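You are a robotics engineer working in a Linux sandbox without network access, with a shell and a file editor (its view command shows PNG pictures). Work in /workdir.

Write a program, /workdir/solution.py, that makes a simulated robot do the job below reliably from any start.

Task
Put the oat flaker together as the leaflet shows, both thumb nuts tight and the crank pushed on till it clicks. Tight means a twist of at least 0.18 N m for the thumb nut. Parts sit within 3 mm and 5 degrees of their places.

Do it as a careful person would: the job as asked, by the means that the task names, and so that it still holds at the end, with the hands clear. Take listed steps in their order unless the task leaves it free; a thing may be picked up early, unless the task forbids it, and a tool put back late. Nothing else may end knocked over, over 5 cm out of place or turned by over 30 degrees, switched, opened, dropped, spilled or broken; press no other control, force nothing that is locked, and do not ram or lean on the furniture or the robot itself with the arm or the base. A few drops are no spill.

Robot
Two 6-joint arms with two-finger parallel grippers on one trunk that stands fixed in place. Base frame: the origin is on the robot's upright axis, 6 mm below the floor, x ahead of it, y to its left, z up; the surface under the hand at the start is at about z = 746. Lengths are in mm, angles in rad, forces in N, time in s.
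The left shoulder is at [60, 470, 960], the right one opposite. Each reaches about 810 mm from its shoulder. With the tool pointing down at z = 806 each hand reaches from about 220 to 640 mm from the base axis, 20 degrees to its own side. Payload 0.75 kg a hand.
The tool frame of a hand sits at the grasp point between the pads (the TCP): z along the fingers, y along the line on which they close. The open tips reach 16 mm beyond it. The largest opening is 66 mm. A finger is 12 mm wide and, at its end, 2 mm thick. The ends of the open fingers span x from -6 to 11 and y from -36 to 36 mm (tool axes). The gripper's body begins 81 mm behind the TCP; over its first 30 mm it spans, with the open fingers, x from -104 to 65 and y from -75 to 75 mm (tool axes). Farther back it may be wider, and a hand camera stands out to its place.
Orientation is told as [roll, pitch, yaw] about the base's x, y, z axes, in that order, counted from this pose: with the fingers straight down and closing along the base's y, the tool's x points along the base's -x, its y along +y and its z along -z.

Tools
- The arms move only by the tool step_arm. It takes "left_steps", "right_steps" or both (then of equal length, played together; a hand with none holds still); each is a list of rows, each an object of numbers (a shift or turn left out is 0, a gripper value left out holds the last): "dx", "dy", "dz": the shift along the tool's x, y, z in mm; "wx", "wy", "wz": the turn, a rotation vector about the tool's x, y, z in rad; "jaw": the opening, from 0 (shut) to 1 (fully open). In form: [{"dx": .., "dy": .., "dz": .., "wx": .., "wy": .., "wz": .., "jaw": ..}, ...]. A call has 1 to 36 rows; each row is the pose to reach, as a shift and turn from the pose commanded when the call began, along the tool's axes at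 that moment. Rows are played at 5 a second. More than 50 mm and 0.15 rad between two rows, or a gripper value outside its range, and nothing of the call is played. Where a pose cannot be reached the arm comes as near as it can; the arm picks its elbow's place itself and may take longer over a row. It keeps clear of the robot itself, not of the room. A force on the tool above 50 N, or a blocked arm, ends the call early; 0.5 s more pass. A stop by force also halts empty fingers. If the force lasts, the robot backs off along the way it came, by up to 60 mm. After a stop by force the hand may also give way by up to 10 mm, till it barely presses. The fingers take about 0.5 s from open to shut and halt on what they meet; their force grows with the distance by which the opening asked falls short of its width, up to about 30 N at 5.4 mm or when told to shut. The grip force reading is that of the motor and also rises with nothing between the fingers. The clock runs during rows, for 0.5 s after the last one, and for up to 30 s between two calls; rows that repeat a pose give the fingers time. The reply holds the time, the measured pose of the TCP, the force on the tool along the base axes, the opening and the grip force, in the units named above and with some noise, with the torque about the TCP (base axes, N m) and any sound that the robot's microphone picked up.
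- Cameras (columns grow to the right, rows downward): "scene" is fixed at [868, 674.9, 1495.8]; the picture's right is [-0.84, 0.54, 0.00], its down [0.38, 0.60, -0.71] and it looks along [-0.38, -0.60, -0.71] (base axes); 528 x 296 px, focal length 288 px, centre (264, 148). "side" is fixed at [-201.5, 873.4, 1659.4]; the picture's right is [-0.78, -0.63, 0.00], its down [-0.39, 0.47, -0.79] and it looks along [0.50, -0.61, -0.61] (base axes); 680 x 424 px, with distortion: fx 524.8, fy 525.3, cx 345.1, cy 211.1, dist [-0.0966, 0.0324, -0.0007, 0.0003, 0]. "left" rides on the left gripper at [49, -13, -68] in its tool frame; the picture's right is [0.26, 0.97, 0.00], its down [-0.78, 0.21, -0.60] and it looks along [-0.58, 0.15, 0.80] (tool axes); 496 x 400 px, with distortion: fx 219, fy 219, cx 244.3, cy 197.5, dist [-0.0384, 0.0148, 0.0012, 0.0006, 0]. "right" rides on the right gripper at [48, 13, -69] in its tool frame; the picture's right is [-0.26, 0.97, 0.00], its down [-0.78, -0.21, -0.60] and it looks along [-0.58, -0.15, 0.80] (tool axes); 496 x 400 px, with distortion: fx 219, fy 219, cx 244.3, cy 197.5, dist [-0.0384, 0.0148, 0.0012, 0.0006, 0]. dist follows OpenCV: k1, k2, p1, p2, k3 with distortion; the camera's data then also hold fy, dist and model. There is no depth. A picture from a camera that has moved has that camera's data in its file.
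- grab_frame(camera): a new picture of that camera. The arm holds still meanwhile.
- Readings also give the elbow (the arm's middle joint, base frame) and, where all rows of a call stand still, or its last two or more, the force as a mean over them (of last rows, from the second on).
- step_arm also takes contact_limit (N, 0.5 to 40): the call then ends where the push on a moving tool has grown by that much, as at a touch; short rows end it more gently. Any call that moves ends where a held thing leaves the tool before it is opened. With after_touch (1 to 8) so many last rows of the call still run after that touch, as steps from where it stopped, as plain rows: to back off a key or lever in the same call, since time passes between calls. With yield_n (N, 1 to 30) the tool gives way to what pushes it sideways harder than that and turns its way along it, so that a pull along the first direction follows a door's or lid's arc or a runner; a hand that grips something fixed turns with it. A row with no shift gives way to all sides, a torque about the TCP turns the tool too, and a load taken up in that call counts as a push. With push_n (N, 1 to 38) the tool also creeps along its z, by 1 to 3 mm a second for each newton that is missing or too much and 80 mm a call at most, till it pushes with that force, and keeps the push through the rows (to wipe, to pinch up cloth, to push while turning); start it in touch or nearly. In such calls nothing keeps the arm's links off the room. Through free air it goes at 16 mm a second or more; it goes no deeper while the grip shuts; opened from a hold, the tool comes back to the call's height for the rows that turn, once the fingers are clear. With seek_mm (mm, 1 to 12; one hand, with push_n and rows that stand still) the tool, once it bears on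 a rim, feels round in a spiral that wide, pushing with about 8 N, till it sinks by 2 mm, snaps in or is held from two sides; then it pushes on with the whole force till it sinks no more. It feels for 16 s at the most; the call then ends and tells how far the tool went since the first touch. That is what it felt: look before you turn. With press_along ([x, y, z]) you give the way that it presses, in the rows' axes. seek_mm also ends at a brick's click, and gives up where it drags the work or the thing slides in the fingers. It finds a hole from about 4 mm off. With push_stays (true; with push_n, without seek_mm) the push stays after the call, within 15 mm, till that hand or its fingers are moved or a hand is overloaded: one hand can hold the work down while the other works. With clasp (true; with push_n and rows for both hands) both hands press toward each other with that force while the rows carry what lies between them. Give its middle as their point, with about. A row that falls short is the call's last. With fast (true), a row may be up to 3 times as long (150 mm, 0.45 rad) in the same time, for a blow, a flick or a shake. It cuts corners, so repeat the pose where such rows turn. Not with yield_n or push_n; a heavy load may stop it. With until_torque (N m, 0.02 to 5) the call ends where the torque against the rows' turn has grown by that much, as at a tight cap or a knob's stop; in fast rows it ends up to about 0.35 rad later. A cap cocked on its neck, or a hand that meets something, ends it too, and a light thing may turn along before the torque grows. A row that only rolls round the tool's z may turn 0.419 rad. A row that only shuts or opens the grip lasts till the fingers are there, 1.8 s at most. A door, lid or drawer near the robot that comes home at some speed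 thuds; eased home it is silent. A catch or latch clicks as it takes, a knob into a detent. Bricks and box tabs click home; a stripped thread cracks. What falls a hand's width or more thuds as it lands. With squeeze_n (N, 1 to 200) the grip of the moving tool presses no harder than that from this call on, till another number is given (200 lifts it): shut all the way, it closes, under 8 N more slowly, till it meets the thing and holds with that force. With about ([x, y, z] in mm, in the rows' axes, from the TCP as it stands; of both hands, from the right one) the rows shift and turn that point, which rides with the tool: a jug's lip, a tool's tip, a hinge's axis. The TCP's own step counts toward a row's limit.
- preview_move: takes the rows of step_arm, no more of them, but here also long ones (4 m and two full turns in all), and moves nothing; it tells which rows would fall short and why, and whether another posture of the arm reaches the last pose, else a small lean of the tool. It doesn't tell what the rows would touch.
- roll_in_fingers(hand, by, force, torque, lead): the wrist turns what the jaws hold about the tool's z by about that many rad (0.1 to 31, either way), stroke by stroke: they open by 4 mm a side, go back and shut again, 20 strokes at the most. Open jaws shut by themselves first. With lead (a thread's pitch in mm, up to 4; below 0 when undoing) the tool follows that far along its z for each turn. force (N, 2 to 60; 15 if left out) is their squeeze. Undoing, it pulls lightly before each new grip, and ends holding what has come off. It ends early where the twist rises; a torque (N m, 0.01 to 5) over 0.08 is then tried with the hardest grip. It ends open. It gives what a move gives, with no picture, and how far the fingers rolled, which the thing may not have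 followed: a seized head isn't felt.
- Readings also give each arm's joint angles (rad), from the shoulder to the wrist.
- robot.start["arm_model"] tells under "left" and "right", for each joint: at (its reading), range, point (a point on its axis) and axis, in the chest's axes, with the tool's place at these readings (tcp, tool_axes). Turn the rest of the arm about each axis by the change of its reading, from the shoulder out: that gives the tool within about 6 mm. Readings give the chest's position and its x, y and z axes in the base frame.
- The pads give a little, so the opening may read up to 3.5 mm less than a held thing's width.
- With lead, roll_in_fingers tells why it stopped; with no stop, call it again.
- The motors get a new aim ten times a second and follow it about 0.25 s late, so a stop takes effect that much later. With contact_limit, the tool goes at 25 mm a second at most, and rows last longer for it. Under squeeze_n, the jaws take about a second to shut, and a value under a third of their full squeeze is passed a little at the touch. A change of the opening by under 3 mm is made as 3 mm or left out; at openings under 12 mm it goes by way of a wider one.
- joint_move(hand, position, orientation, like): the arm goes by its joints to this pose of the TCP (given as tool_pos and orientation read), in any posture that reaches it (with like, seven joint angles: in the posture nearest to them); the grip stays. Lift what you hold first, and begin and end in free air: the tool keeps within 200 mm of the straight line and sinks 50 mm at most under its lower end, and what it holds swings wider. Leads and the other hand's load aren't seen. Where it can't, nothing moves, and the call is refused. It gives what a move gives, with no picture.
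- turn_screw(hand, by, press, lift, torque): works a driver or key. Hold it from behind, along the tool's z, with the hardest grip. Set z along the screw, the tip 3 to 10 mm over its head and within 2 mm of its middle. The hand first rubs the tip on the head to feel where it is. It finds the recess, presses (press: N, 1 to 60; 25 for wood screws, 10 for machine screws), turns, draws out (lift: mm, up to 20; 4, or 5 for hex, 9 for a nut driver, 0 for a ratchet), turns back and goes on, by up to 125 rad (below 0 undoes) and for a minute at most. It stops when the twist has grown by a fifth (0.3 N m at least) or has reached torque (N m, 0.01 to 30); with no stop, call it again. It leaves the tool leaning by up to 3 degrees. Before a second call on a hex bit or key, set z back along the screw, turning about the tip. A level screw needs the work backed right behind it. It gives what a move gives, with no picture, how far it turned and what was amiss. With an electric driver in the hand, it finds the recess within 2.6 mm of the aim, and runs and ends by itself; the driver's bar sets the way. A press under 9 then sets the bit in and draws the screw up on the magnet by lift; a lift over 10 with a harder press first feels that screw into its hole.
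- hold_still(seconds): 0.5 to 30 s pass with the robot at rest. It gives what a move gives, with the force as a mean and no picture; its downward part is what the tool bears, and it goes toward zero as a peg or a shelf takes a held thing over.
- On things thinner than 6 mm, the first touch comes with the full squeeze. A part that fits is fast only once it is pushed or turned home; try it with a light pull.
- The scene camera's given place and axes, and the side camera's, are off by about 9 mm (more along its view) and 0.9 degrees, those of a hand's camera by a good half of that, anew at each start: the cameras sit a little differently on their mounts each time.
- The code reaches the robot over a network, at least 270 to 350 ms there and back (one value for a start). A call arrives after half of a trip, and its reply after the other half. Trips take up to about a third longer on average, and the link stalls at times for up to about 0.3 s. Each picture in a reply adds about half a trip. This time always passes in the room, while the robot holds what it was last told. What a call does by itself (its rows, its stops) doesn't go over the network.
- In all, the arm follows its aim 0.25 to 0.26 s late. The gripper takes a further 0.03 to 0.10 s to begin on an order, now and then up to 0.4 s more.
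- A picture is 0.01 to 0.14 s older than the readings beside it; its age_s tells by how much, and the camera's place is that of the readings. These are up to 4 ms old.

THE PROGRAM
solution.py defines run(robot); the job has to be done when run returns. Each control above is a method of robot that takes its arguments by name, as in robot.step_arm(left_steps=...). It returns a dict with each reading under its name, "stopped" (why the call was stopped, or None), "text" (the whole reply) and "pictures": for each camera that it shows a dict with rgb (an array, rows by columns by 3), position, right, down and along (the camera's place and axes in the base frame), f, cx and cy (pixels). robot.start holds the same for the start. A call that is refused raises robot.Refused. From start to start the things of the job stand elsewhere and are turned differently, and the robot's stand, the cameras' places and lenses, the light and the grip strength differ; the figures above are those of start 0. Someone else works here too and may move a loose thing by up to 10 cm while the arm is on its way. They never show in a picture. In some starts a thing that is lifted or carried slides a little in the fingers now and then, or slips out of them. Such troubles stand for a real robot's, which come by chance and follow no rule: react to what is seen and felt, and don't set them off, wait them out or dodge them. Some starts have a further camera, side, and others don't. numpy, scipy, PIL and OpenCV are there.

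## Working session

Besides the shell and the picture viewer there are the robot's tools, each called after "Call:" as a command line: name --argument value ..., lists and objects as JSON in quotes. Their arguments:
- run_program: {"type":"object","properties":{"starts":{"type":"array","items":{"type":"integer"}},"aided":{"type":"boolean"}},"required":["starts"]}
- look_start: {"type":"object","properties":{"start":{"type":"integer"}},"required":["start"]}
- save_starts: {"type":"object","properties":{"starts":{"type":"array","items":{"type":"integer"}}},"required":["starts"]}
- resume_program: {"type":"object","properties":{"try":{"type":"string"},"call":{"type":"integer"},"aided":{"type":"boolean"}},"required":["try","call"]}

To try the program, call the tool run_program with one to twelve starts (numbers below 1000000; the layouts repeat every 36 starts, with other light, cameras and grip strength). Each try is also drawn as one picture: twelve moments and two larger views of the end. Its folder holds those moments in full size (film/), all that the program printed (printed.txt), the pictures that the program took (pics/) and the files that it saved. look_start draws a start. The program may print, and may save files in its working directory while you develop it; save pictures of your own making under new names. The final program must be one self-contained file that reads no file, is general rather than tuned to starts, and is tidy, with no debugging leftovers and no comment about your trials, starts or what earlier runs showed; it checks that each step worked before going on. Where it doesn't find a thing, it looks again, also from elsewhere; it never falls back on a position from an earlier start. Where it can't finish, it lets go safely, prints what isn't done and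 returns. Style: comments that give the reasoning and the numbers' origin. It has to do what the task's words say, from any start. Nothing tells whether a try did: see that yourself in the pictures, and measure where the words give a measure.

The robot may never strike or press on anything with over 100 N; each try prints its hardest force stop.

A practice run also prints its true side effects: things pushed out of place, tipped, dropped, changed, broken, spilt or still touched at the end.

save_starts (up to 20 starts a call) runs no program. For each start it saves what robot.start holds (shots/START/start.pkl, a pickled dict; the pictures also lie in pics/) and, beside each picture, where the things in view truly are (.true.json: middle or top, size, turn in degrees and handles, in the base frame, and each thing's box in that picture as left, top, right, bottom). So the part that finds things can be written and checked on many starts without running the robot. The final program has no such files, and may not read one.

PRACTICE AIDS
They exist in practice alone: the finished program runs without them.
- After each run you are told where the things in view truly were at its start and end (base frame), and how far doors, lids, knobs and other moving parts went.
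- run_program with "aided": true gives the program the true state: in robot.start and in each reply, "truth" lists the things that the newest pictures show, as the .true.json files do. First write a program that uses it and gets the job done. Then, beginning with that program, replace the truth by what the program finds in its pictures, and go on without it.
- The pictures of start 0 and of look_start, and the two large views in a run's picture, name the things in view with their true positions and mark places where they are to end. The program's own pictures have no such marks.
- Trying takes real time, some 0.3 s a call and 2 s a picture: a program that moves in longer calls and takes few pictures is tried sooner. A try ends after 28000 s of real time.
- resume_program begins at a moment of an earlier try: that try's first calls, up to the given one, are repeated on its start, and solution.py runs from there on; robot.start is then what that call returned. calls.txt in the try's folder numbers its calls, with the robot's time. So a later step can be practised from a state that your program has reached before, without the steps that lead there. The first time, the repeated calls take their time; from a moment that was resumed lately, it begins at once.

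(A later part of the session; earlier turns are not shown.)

```bash
cd /workdir; wc -l src/*.py; cat dev/mk.sh; cat src/m_fit.py
```

```text
   107 src/a_head.py
   145 src/b_shape.py
   228 src/c_picture.py
    75 src/d_links.py
   186 src/e_parts.py
   182 src/f_belief.py
   171 src/g_search.py
   113 src/h_room.py
   281 src/i_arm.py
   337 src/j_scout.py
   211 src/k_plan.py
    70 src/l_steps.py
   265 src/m_fit.py
   120 src/n_nut.py
    88 src/o_crank.py
   128 src/z_run.py
  2707 total
#!/bin/bash
# usage: mk.sh [extra.py ...]  -> solution.py with dev hooks
cd /workdir; cat src/*.py dev/hooks.py "$@" > solution.py; python -m py_compile solution.py
# ---------------------------------------------------------------- handling the parts

class Guide:
    """The straight way of a held part into its seat.  Heights count from the seat, along that way.

    The arm is soft, so a part that bears on something just stays behind its aim, at about 0.7 N a mm.
    """

    def __init__(self, fitter, arm, step, seat):
        self.fitter, self.scout, self.arm, self.step, self.body = fitter, fitter.scout, arm, step, arm.load
        self.seat = shifted(inv(self.scout.base.T) @ seat, -step.drop * step.way)
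        self.rims = [rim * arm.belief.size for rim in step.rims]
        self.aside = 0 * X  # how far the way was felt to lie from where it was seen

    def tool(self, height, aside=0 * X, turn=0.0):
        offset = np.r_[height * self.step.way + self.aside + aside, turn * self.step.way]
        return self.scout.base.T @ nudge(self.seat, offset) @ inv(self.body.T)

    @property
    def place(self):
        return gap(inv(self.scout.base.T) @ self.arm.belief.where(self.body), self.seat)[:3]

    @property
    def reached(self):
        return self.place @ self.step.way

    def push(self, height):
        self.arm.belief.jolt(self.scout.flaker, (.7, .7, .1, .001, .001, .007))
        self.arm.slide(self.tool(height), 2 if abs(self.reached - height) < 15 else 4, free=False, rest=1)

    def stir(self, reach, force):
        """Rubs the part lightly over what it bears on, till it sinks.

        The arm is too soft round its waist to drag a part that way against friction.  So the part
        is shaken the stiff way, and while it slides it also drifts across, to one side and the other.
        """
        arm, way, stall, base = self.arm, self.step.way, self.reached, self.scout.base.T[:3, :3]
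        stiff = unit(np.cross(way, np.cross(Z, (arm.tool[:3, 3] - SHOULDER[arm.hand]) @ base)))
        for rows in np.arange(1, 81).reshape(-1, 8):
            drifts = np.interp(rows, (0, 16, 48, 80), (0, .45, -.9, .9))[:, None] * np.cross(way, stiff)
            path = arm.path_through([
                self.tool(stall, reach * (drift + math.sin(i * math.pi / 4) * stiff), .006 * reach * math.sin(i / 2))
                for i, drift in zip(rows, drifts)])
            if path is None:
                return
            arm.send([aim + arm.lead(-force * base @ way) for aim in arm.aims_for(path)[0]])
            LOG('   at', self.place)
            if self.reached < stall - 1.5:
                self.aside = self.place - self.reached * way
                return

    def enter(self, rim, *observers):
        """Gets the part past a rim, whose height is known to about 3 mm."""
        depth = min(10, rim - self.step.drop + 2)
        for reach in (4, -4, 5.5, -5.5):
            self.aside = 0 * X
            self.arm.approach(self.tool(rim + 7), 3)
            self.fitter.check_load(self.arm, *observers)
            self.scout.confirm()
            self.arm.approach(self.tool(rim + 4), 1, across=self.step.way)
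            self.push(rim - 5)
            stall = self.reached
            if stall > rim - 3:
                self.stir(reach, 2.5)
            second = rim - self.reached  #DEV
            self.push(rim - depth)
            LOG('ENTRY', self.step.name, (4, -4, 5.5, -5.5).index(reach), 'depth %.1f/%.1f/%.1f of %.1f' % (rim - stall, second, rim - self.reached, depth))
            if self.reached < np.clip(stall, rim, rim + 4) - .45 * depth:
                return
            self.push(rim + 7)
        raise Trouble(f"the {self.step.name} doesn't find its way in")

    def lower(self, height):
        """Goes down the guide in stages; a part that cocks and jams on the way is eased and shaken."""
        for reach in (2, -2.5, 3, 0):
            stages = np.linspace(self.reached, height, 2 + int(abs(self.reached - height) / 25))
            for stage in stages[1:]:
                if self.reached > stage + 1:
                    self.push(stage)
                if self.reached > stage + 4:
                    break
            else:
                return
            LOG('JAM', self.step.name, self.reached, stage)
            self.push(self.reached + 1)
            self.fitter.check_load(self.arm)
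            self.aside = 0 * X
            if reach and self.reached > height + 4:
                self.push(self.reached - 5)
                self.stir(reach, 3.5)
        # from a little way up it may still settle by its own weight
        if self.reached > height + 25:
            raise Trouble(f"the {self.step.name} jams on its way down")


class Fitter:
    """Takes parts up, sets them down and fits them."""

    # how a part may have gone astray in the fingers: along the pads, round them, or any way
    SLIPS = (8, .5, 8, .01, .04, .01), (4, 2, 4, .08, .25, .08), (10, 6, 10, .25, .35, .25)

    def __init__(self, scout):
        self.scout, self.belief, self.room, self.arms = scout, scout.belief, scout.room, scout.arms
        self.taken_from = self.taken_with = None  # the part's pose and the tool's at the last grip

    def opening_for(self, tool, body, width, least, most):
        """The opening that is halfway between a part and what stands beside it, on the way to or from `tool`."""
        way, spares = np.array([withdrawn(tool, back) for back in (0, 10, 25)]), np.arange(least, 2 * most + 3, 3)
        gaps = np.array([self.room.beside(way, width + spare, self.room.things([body]), 1).min() for spare in spares])
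        return min(66, width + max(least, spares[np.argmin(np.r_[gaps[1:] > gaps[0] - .7, 0])] / 2))

    def take(self, leg):
        arm, body, scout = self.arms[leg.hand], leg.body, self.scout
        wanted, views = inv(body.T) @ leg.tool, []
        self.arms[OTHER[leg.hand]].park()
        arm.opening = self.opening_for(leg.tool, body, leg.span, 7, 30)
        arm.travel(withdrawn(leg.tool, 55))
        self.belief.loosen(body, (2.5, 2.5, 1.5, .01, .01, .03))
        for back in (22, 0):
            pic = scout.glance(arm)
            scout.review(arm, pic)
            scout.confirm()
            views.append(View(self.belief, arm.hand, pic))
            arm.approach(withdrawn(body.T @ wanted, back), 2 + back / 10)
        arm.grip(0)
        width = arm.width + .45  # as the pads give
        if scout.reconsider(body, views, (body.T @ leg.grip)[:3, 1], width):
            raise Trouble(f"the {body.kind} lies on another face than it seemed")
        if not -4 < width - leg.width < 6.5:
            self.belief.loosen(body, (4, 4, 2, .05, .05, .1))
            raise Trouble(f"the fingers closed to {arm.width:.0f} mm on the {body.kind}")
        # the fingers square the part up to themselves, but leave it as it was within their plane
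        offset = gap(inv(body.T @ wanted) @ arm.tool, np.eye(4)) * [1, 0, 1, 0, 1, 0]
        self.taken_from, self.taken_with, arm.hold = body.T, arm.tool, arm.width
        body.T, body.hand = inv(leg.grip @ nudge(np.eye(4), offset)), arm.hand
        self.belief.open(body, (1, .8, 1, .03, .03 + self.belief.doubt(body)[3:5].max(), .04))
        arm.slide(shifted(arm.tool, leg.lift), 7, free=False)
        self.check_load(arm)
        return arm

    def check_load(self, arm, *observers):
        """Measures how the part sits in the fingers, in which it may have slid."""
        body = arm.load
        self.belief.loosen(body, (1, .2, 1, .01, .03, .01))
        seen = [self.scout.refresh(arm, self.scout.glance(arm), body, *self.SLIPS)]
        seen += [self.scout.refresh(viewer, self.scout.glance(viewer), body, *self.SLIPS * (not seen[0]))
                 for viewer in observers]
        if any(seen):
            return
        LOG('UNSEEN', body.kind, seen)
        if arm.width < .3 * arm.hold:
            arm.lose()
        if False in seen and body.kind != "brush":
            raise Trouble(f"the {body.kind} doesn't sit in the fingers as it should")

    def let_go(self, arm):
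        body = arm.load
        opening = self.opening_for(arm.tool, body, arm.width + 2, 4, 14)
        self.belief.release(body, (1, 1, 2, .03, .03, .03))
        arm.grip(opening)
        arm.withdraw()

    def set_down(self, arm, spot=None):
        """Stands the part that is held on the spot or, if the grip doesn't allow that, on any free one."""
        body, planner = arm.load, Planner(self.scout, arm.load)
        T = planner.best_pose([] if spot is None else [planner.stop_at(spot, spare=4)])
        for any_face in (False, True):
            T = planner.best_pose(planner.spots(any_face)) if T is None else T
        T = self.taken_with @ body.T if T is None else T
        self.arms[OTHER[arm.hand]].park()
        arm.travel(shifted(T, 35 * Z) @ inv(body.T))
        with contextlib.suppress(Trouble):
            self.check_load(arm)
        if arm.load:
            arm.approach(shifted(T, 5 * Z) @ inv(body.T), 2)
            arm.slide(shifted(T, -2 * Z) @ inv(body.T), 3, free=False)
            self.let_go(arm)
            flat = levelled(body.kind, body.T)
            flat[2, 3] += carry(T, body.shape.hull)[:, 2].min() - carry(flat, body.shape.hull)[:, 2].min()
            fall = np.linalg.norm(gap(flat, body.T)[3:])
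            body.T = flat
            self.belief.open(body, (3 + 8 * fall, 3 + 8 * fall, 2, .02, .02, .05 + .3 * fall))
            self.scout.review(arm, self.scout.glance(arm))

    def put_by(self, arm):
        """The last resort for a part that is held: straight down onto whatever is there."""
        for _ in range(4):
            arm.slide(shifted(arm.tool, -max(0, arm.gaps([arm.joints], 100)[0]) * Z), 6, free=False)
        self.let_go(arm)

    def offer(self, guide):
        """Brings the part before its guide."""
        self.arms[OTHER[guide.arm.hand]].park()
        guide.arm.travel(guide.tool(guide.rims[0] + 12))
        guide.step.body = guide.body

    def insert(self, guide):
        """Lines the part up with both cameras, and takes it down to its seat."""
        step, other = guide.step, self.arms[OTHER[guide.arm.hand]]
        if step.threads(self.scout, self.belief.where(guide.body)):
            step.body = guide.body
        else:
            self.offer(guide)
            self.scout.watch(other, guide.body)
            guide.enter(guide.rims[0], other)
            other.park()
        for rim in guide.rims[1:]:
            guide.lower(rim + 7)
            guide.enter(rim)
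        guide.lower(step.drop)
        LOG('SEAT', step.name, 'height %.1f' % guide.reached)

    def verify(self, arm, step, height=0.0):
        """Checks that the part which was let go has come down to that height, from three sides if need be."""
        scout, body, astray, votes = self.scout, step.body, [], []
        left_at, seats = body.T, step.poses(scout, height)
        seats = sorted(seats, key=lambda T: np.linalg.norm(gap(T, left_at)[3:]))[:24 if step.kind == "crank" else 1]
        for viewer in (arm, self.arms[OTHER[arm.hand]], arm):
            if votes:
                self.arms[OTHER[viewer.hand]].park()
                scout.watch(viewer, body)
            pic = scout.glance(viewer)
            scout.confirm()
            for T in seats + [left_at]:
                self.belief.rest_on(body, T, scout.base, (2, 2, 4, .04, .15 if step.kind == "crank" else .04, .07))
                votes.append(scout.refresh(viewer, pic, body))
                above, aside, angle = step.miss(scout, body.T)
                if votes[-1] or len(seats) < 2: LOG('VERIFY', step.name, votes[-1], 'up %.1f aside %.1f angle %.1f' % (above - height, aside, angle / DEG))  #DEV
                # a part that has missed its guide rests on a rim, at least 4 mm up or 5 degrees askew
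                if votes[-1] and above < height + 3.2 and aside < 5 and angle < 4.5 * DEG:
                    return self.settle(body, seats[0] if T is left_at else T)
                astray += [body.T] * bool(votes[-1])
        if not astray and False not in votes and step.miss(scout, left_at)[0] < step.drop + 4:
            return self.settle(body, seats[0])  # it was felt to go home, and no picture says otherwise
        step.body, body.fitted = None, False
        if astray:
            self.belief.rest_on(body, astray[-1], scout.base, (2, 2, 2, .04, .04, .04))
        else:
            scout.forget(body)
        raise Trouble(f"the {step.name} is not in its seat")

    def settle(self, body, T):
        self.belief.rest_on(body, T, self.scout.base, (.6, .6, 3, .01, .01, .01))
        body.fitted = True

    def clear(self, arm, step):
        """Gets a hand empty and away from the work, whatever has gone wrong."""
        if arm.load:
            T = self.belief.where(arm.load)
            if step.threads(self.scout, T):
                # pulled up, it might jam and take the flaker along
                step.body = arm.load
                return self.let_go(arm)
            if step.near(self.scout, T):
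                out = max(0, step.mouth + 12 - step.miss(self.scout, T)[0]) * self.scout.base.T[:3, :3] @ step.way
                arm.slide(shifted(arm.tool, out), 4, free=False)
            step.body = None
            # rollers and the brush are only safe in their holders
            return self.set_down(arm, self.taken_from if step.kind in ("long roller", "short roller", "brush") else None)
        if arm.opening < max(arm.width - 2, 1):
            arm.grip(arm.width + 10)
        if arm.gaps([arm.joints])[0] < 15:
            arm.withdraw()
```

```bash
cd /workdir; cat src/n_nut.py src/o_crank.py src/z_run.py
```

```text
# ---------------------------------------------------------------- the thumb nuts

class Spanner:
    """Runs a nut down its rod and tightens it, in strokes about the rod.

    Mostly the rod is too far off for an upright hand, so the hand leans and swings round it.
    With the full squeeze, a tight nut may turn the whole flaker on the table.  So the nut is run
    down with a light squeeze, at which the pads slip first, and tightened in very short strokes.
    """

    TIGHT = .18  # N m
    LIGHT = 12  # N: the pads then slip at 0.1 to 0.3 N m
    FEWEST, MOST = 4.7, 8.0  # the turns that a thread may take

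    def __init__(self, fitter, step):
        self.fitter, self.scout, self.belief, self.step, self.body = fitter, fitter.scout, fitter.belief, step, step.body
        sweeps = [(self.sweep(arm, tilt), tilt, arm) for arm in fitter.arms.values() for tilt in np.arange(0, 61, 7.5) * DEG]
        self.axes, self.tilt, self.arm = max(sweeps, key=lambda s: len(s[0]) * (1 - s[1] / 3))
        if len(self.axes) < 5:
            raise NoWay(f"no hand can turn the {step.name}")
        self.width, self.friction = 25 * self.belief.size, []
        self.at = self.middle = len(self.axes) // 2

    @property
    def height(self):
        return max(0.0, THREAD - self.step.turns)

    def tools(self, axes, sink=0.0):
        head = carry(self.step.place(self.scout), (self.height + 12 * self.belief.size - sink) * Z)
        return np.array([pose(head - R @ PAD, R) for R in axes])

    def sweep(self, arm, tilt):
        """The tool's axes, 10 degrees apart, along the longest clockwise stroke with that lean."""
        heading = arm.heading(self.body.T[:3, 3])
        axes = np.array([leaning(heading - a * DEG, tilt) for a in range(-140, 141, 10)])
        tools, middle = self.tools(axes), len(axes) // 2
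        fine = (strain(arm.hand, tools) < 2.2) & np.isfinite(strain(arm.hand, withdrawn(tools[middle], 55)))
        # where the wrist is nearly straight, or a joint at the end of its range, the arm would have to flip over
        fine &= np.abs(np.gradient(joints_for(arm.hand, tools), axis=0)).max(1) < .4
        if fine.any():
            fine[fine] = arm.room.clearance(arm.hand, tools[fine], 40, but=[self.body, self.scout.base], alone=True) > 1
        first, last = middle - np.argmin(np.r_[fine[middle::-1], 0]), middle + np.argmin(np.r_[fine[middle:], 0])
        return axes[first + 1:last]

    def swing(self, to, opening, sink=0.0):
        """Sets the fingers and swings the hand; gives the torque on it about the rod, as the last joint feels it."""
        arm, marks = self.arm, np.linspace(self.at, to, abs(to - self.at) + 1).round().astype(int)
        path = arm.path_through(self.tools(self.axes[marks], sink))
        if path is None:
            raise NoWay(f"the {arm.hand} arm can't swing round the {self.step.name}")
        wait, arm.opening, self.at = 2 * (opening != arm.opening), opening, to
        reply = arm.follow(path, 20, free=bool(opening), rest=1, wait=wait)
        if not opening and abs(arm.width - self.width) > 5:
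            raise Trouble(f"the fingers have lost the {self.step.name}")
        return -(reply[arm.hand + "_moment"] @ arm.tool[:3, 2]) / math.cos(self.tilt)

    def back(self, to, look):
        """Swings back with open fingers, which tells the wrist's own friction."""
        self.friction.append(-self.swing(to, self.width + 12))
        if look:
            self.scout.glance(self.arm)
            self.scout.confirm()
            self.arm.approach(self.tools(self.axes)[to], 2)

    def turn(self, to, squeeze):
        """Turns the nut and gives the twist that is felt.  At first a light push helps the thread to take."""
        turns, self.arm.squeeze = (to - self.at) / 36, squeeze
        self.belief.jolt(self.scout.flaker, (.5, .5, .05, .0005, .0005, .006))
        twist = self.swing(to, 0, 2 if self.height > 3 else .3) - np.mean(self.friction)
        self.step.turns += turns
        LOG('STROKE', 'turns %.2f twist %.2f friction %.2f' % (self.step.turns, twist, self.friction[-1]), squeeze)
        return twist

    def run_down(self, snug):
        """Turns lightly till that twist is felt three times running, or the thread must be used up."""
        last, twists = len(self.axes) - 1, [0, 0, 0]
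        while self.step.turns < self.MOST and min(twists[-3:]) < snug:
            # pads that slip a long way roll off the nut, so near the end the strokes are short
            short = self.step.turns + last / 36 > self.FEWEST
            self.back(self.middle - 2 if short else 0, len(self.friction) % 5 == 0)
            twists.append(self.turn(self.middle + 2 if short else last, self.LIGHT) * short)

    def tighten(self):
        """Says whether the twist was felt, or was seen to turn the flaker, which takes over 0.3 N m.

        A leaning hand's reading is off by up to 0.3 N m, so it only counts for much once the thread is used up.
        """
        twists, yaw = [], yaw_of(self.scout.base.T)
        doubt = .3 * math.tan(self.tilt) * (self.step.turns < self.MOST)
        self.back(self.middle, True)
        # the nut has twelve flats, so of three strokes begun 10 degrees apart one holds best
        for begin in (1, -1, 0) * 3:
            twists.append(self.turn(self.at + 1, Arm.FULL))
            self.belief.jolt(self.scout.flaker, (2, 2, .05, .0005, .0005, .06))
            self.back(self.middle + begin, True)
            felt = np.mean(sorted(twists)[-2:]) - doubt
            if yaw - yaw_of(self.scout.base.T) > 3 * DEG or len(twists) > 3 and felt > self.TIGHT + .14:
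                return True
        return felt > self.TIGHT + .03

    def run(self):
        """Says whether the nut is known to be tight."""
        arm = self.arm
        self.fitter.arms[OTHER[arm.hand]].park()
        arm.opening = self.width + 12
        arm.travel(withdrawn(self.tools(self.axes)[self.middle], 30))
        self.scout.glance(arm)
        self.scout.confirm()
        arm.slide(self.tools(self.axes)[self.middle], 6)
        try:
            for snug in (.08, np.inf):
                self.run_down(snug)
                if tight := self.tighten():
                    break
        finally:
            arm.squeeze = Arm.FULL
        arm.withdraw()
        return tight


# ---------------------------------------------------------------- the crank

class Press:
    """Pushes the crank on till it clicks; before that it would fall off if it were let go.

    That takes more than the loose base stands, so the shut left fingers hold against the shaft's other end.
    """

    LEAD = 3.0  # N, by which the left hand pushes harder: the roller slides at 2 and the base at about 12

    def __init__(self, guide):
        self.guide, self.scout, self.stands = guide, guide.scout, {}
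        self.left, self.right = (guide.fitter.arms[hand] for hand in ("left", "right"))

    @property
    def axis(self):
        return self.scout.base.T[:3, 1]

    @property
    def clicked(self):
        return any(sound in self.right.heard for sound in ("snap", "click"))

    def brace(self):
        """Sets the upper edge of the left fingertips against the shaft, which barely stands out of its block."""
        arm, scout, yaw = self.left, self.scout, yaw_of(self.scout.base.T)

        def tool(R, back):
            return pose(scout.on_base((-SEAT_X, ROD_Y + 9, AXLE_Z + 1.5)) + back * self.axis - R @ TIP_NEAR, R)

        axes = np.array([leaning(yaw - turn * DEG, tilt * DEG)
                         for turn in (105, 90, 75, 60, 45) for tilt in (45, 55, 65, 75, 85)])
        near, far = (np.array([tool(R, back) for R in axes]) for back in (5, 25))
        costs = np.maximum(strain(arm.hand, near), strain(arm.hand, far)) + 2 * axes[:, :, 2] @ self.axis
        costs[arm.room.clearance(arm.hand, near, 0, but=scout.of_kind("long roller"), cap=3) < 1.5] = np.inf
        if costs.min() == np.inf:
            raise NoWay("the left hand can't reach the end of the long roller")
        R, arm.opening = axes[costs.argmin()], 0.0
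        arm.travel(tool(R, 25))
        scout.glance(arm)
        scout.confirm()
        arm.approach(tool(R, 9), 1.5, across=self.axis)
        arm.slide(tool(R, -2), 2, free=False, rest=1)
        self.stands[arm] = pose(arm.tool[:3, 3] - self.axis, R)
        self.squeeze([1, 1])
        LOG('BRACE', arm.hand, gap(arm.tool, tool(R, 0))[:3], R[:, 2], costs.min())

    def squeeze(self, forces):
        """Presses along the shaft with one force for each row."""
        moves = {}
        for arm, T in self.stands.items():
            rest = arm.aims_for([joints_for(arm.hand, T)])[0][0]
            moves[arm] = [rest + arm.lead(self.axis * (force if arm is self.right else -force - self.LEAD)) for force in forces]
        list(moves)[-1].play(moves, fast=True)

    def pulse(self, force):
        """Pushes briefly, as an arm that stays far behind its aim for 0.6 s counts as blocked."""
        self.stands[self.right] = pose(self.right.tool[:3, 3] + 1.5 * self.axis, self.guide.tool(0)[:3, :3])
        with contextlib.suppress(Stopped):
            self.squeeze([5, force, force, 4, 1])
        LOG('PRESS', force, self.clicked, self.guide.place, self.right.width, self.right.room.beside(self.right.tool[None], self.right.width, self.right.room.things(self.scout.of_kind("long roller")), 9))

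    def run(self):
        guide, left = self.guide, self.left
        guide.fitter.offer(guide)
        self.brace()
        self.right.heard = ""
        guide.enter(guide.rims[0])
        guide.push(END_PLAY + 1)
        for force in range(8, 39, 3):
            if not self.clicked:
                self.pulse(force)
        left.slide(shifted(left.tool, 25 * self.axis), 6, free=False)
        left.park()
        self.scout.belief.jolt(self.scout.flaker, (2, 2, .1, .001, .001, .02))
        guide.fitter.check_load(self.right)
        if not self.clicked:
            guide.push(END_PLAY + 12)  # a light pull, in case the click wasn't heard
            LOG('PULL', guide.reached)
            if guide.reached > END_PLAY + 2:
                raise Trouble("the crank doesn't click")
        # the roller is left in the middle of its play
        side = np.sign(guide.reached)
        for beyond in np.arange(0, 12, 1.5):
            if side * guide.reached > .6:
                guide.push(-side * beyond)
        LOG('SEAT', 'crank', 'height %.1f' % guide.reached)


# ---------------------------------------------------------------- the job

# Besides the troubles that are foreseen, a wild picture or reading may upset the arithmetic.
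SETBACKS = Trouble, ArithmeticError, ValueError, IndexError, cv2.error


class Job:
    ATTEMPTS = 9  # for each step; a part may have to be set down and taken anew up to three times

    def __init__(self, robot):
        self.belief = Belief()
        self.room = Room(self.belief)
        self.arms = {hand: Arm(robot, self.belief, self.room, hand) for hand in HANDS}
        self.scout = Scout(self.belief, self.room, self.arms)
        self.fitter, self.steps, self.doubts = Fitter(self.scout), leaflet(), []
        self.arms["left"].note(robot.start)
        for hand, arm in self.arms.items():
            arm.aim = self.belief.q[hand].copy()

    def prepare(self):
        scout = self.scout
        for hand, arm in self.arms.items():
            arm.jump(joints_for(hand, PARKED[hand]))
        self.persist(scout.find_base)
        for hand in ("right", "left"):
            self.persist(scout.calibrate, self.arms[hand])
            self.persist(scout.survey, hand, [kind for kind in KIT if KIT[kind][0] == hand])

    @staticmethod
    def persist(look, *arguments):
        for _ in range(2):
            with contextlib.suppress(*SETBACKS):
                return look(*arguments)
        return look(*arguments)

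    def fetch(self, step):
        """Takes a part of the step's kind one leg on: to its seat, or to a spot from which it can be taken better."""
        scout, fitter = self.scout, self.fitter
        bodies = [body for body in scout.loose if body.kind == step.kind]
        bodies = [body for body in bodies if step.near(scout, body.T)] or bodies
        legs = [Planner(scout, body).first_leg(step) for body in bodies]
        if not any(legs):
            legs = [Planner(scout, body, bold=True).first_leg(step) for body in bodies]
        if not any(legs):
            # they may have been seen wrongly
            for body in bodies:
                scout.forget(body)
            raise NoWay(f"no grip takes a {step.kind} to its place" if legs else f"no {step.kind} is to be seen")
        leg = min(filter(None, legs), key=lambda leg: leg.cost)
        arm = fitter.take(leg)
        planner = Planner(scout, leg.body)
        seat = planner.best_pose([planner.seat(step)] * (leg.spot is None))
        if seat is None:
            fitter.set_down(arm, leg.spot)
            return arm
        guide = Guide(fitter, arm, step, seat)
        if step.kind == "crank":
            Press(guide).run()
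        else:
            fitter.insert(guide)
        fitter.let_go(arm)
        return arm

    def attempt(self, step):
        scout, fitter = self.scout, self.fitter
        arm = min(self.arms.values(), key=lambda a: np.linalg.norm(gap(a.tool, scout.base.T)[:3]))
        if scout.strayed:
            self.arms[OTHER[arm.hand]].park()
            scout.find_flaker(arm)
        if scout.lost_at is not None or not step.body and not any(body.kind == step.kind for body in scout.loose):
            scout.find_again()
        if not step.body:
            arm = self.fetch(step)
        if step.body and step.kind == "nut":
            fitter.verify(arm, step, max(0, THREAD - step.turns))
            spanner = Spanner(fitter, step)
            tight, arm = spanner.run(), spanner.arm
            LOG('TWIST', tight, step.turns, spanner.arm.hand, spanner.tilt / DEG, len(spanner.axes))
            self.doubts += [f"the {step.name} wasn't felt to get tight"] * (not tight)
        if step.body:
            fitter.verify(arm, step)
            step.done = True

    def recover(self, step):
        """Gets both hands empty and clear, the idle one first, and notes a part that has fallen."""
        for arm in sorted(self.arms.values(), key=lambda a: bool(a.load)):
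            for _ in range(3):
                with contextlib.suppress(*SETBACKS):
                    self.fitter.clear(arm, step)
                    break
            # what fell over its guide may have dropped in, so that is looked for there first
            if arm.dropped and arm.dropped is not step.body:
                self.scout.forget(arm.dropped)
            arm.dropped = None
        step.turns *= bool(step.body)

    def work(self):
        """Each part goes on top of the last, so the work ends at a step that can't be done."""
        for step in self.steps:
            for _ in range(self.ATTEMPTS):
                try:
                    if not step.done and not any(arm.load for arm in self.arms.values()):
                        self.attempt(step)
                except SETBACKS:
                    LOG('TROUBLE', __import__('sys').exc_info()[1])
                    self.recover(step)
            if not step.done:
                return

    def finish(self):
        for arm in self.arms.values():
            with contextlib.suppress(*SETBACKS):
                if arm.load:
                    self.fitter.put_by(arm)
            with contextlib.suppress(*SETBACKS):
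                arm.park()
        undone = [step.name for step in self.steps if not step.done]
        print("Not fitted: " + ", ".join(undone) if undone else "The oat flaker is together", *self.doubts, sep="; ")


def run(robot):
    job = Job(robot)
    try:
        job.prepare()
        job.work()
    except SETBACKS as trouble:
        print(trouble)
    job.finish()
```

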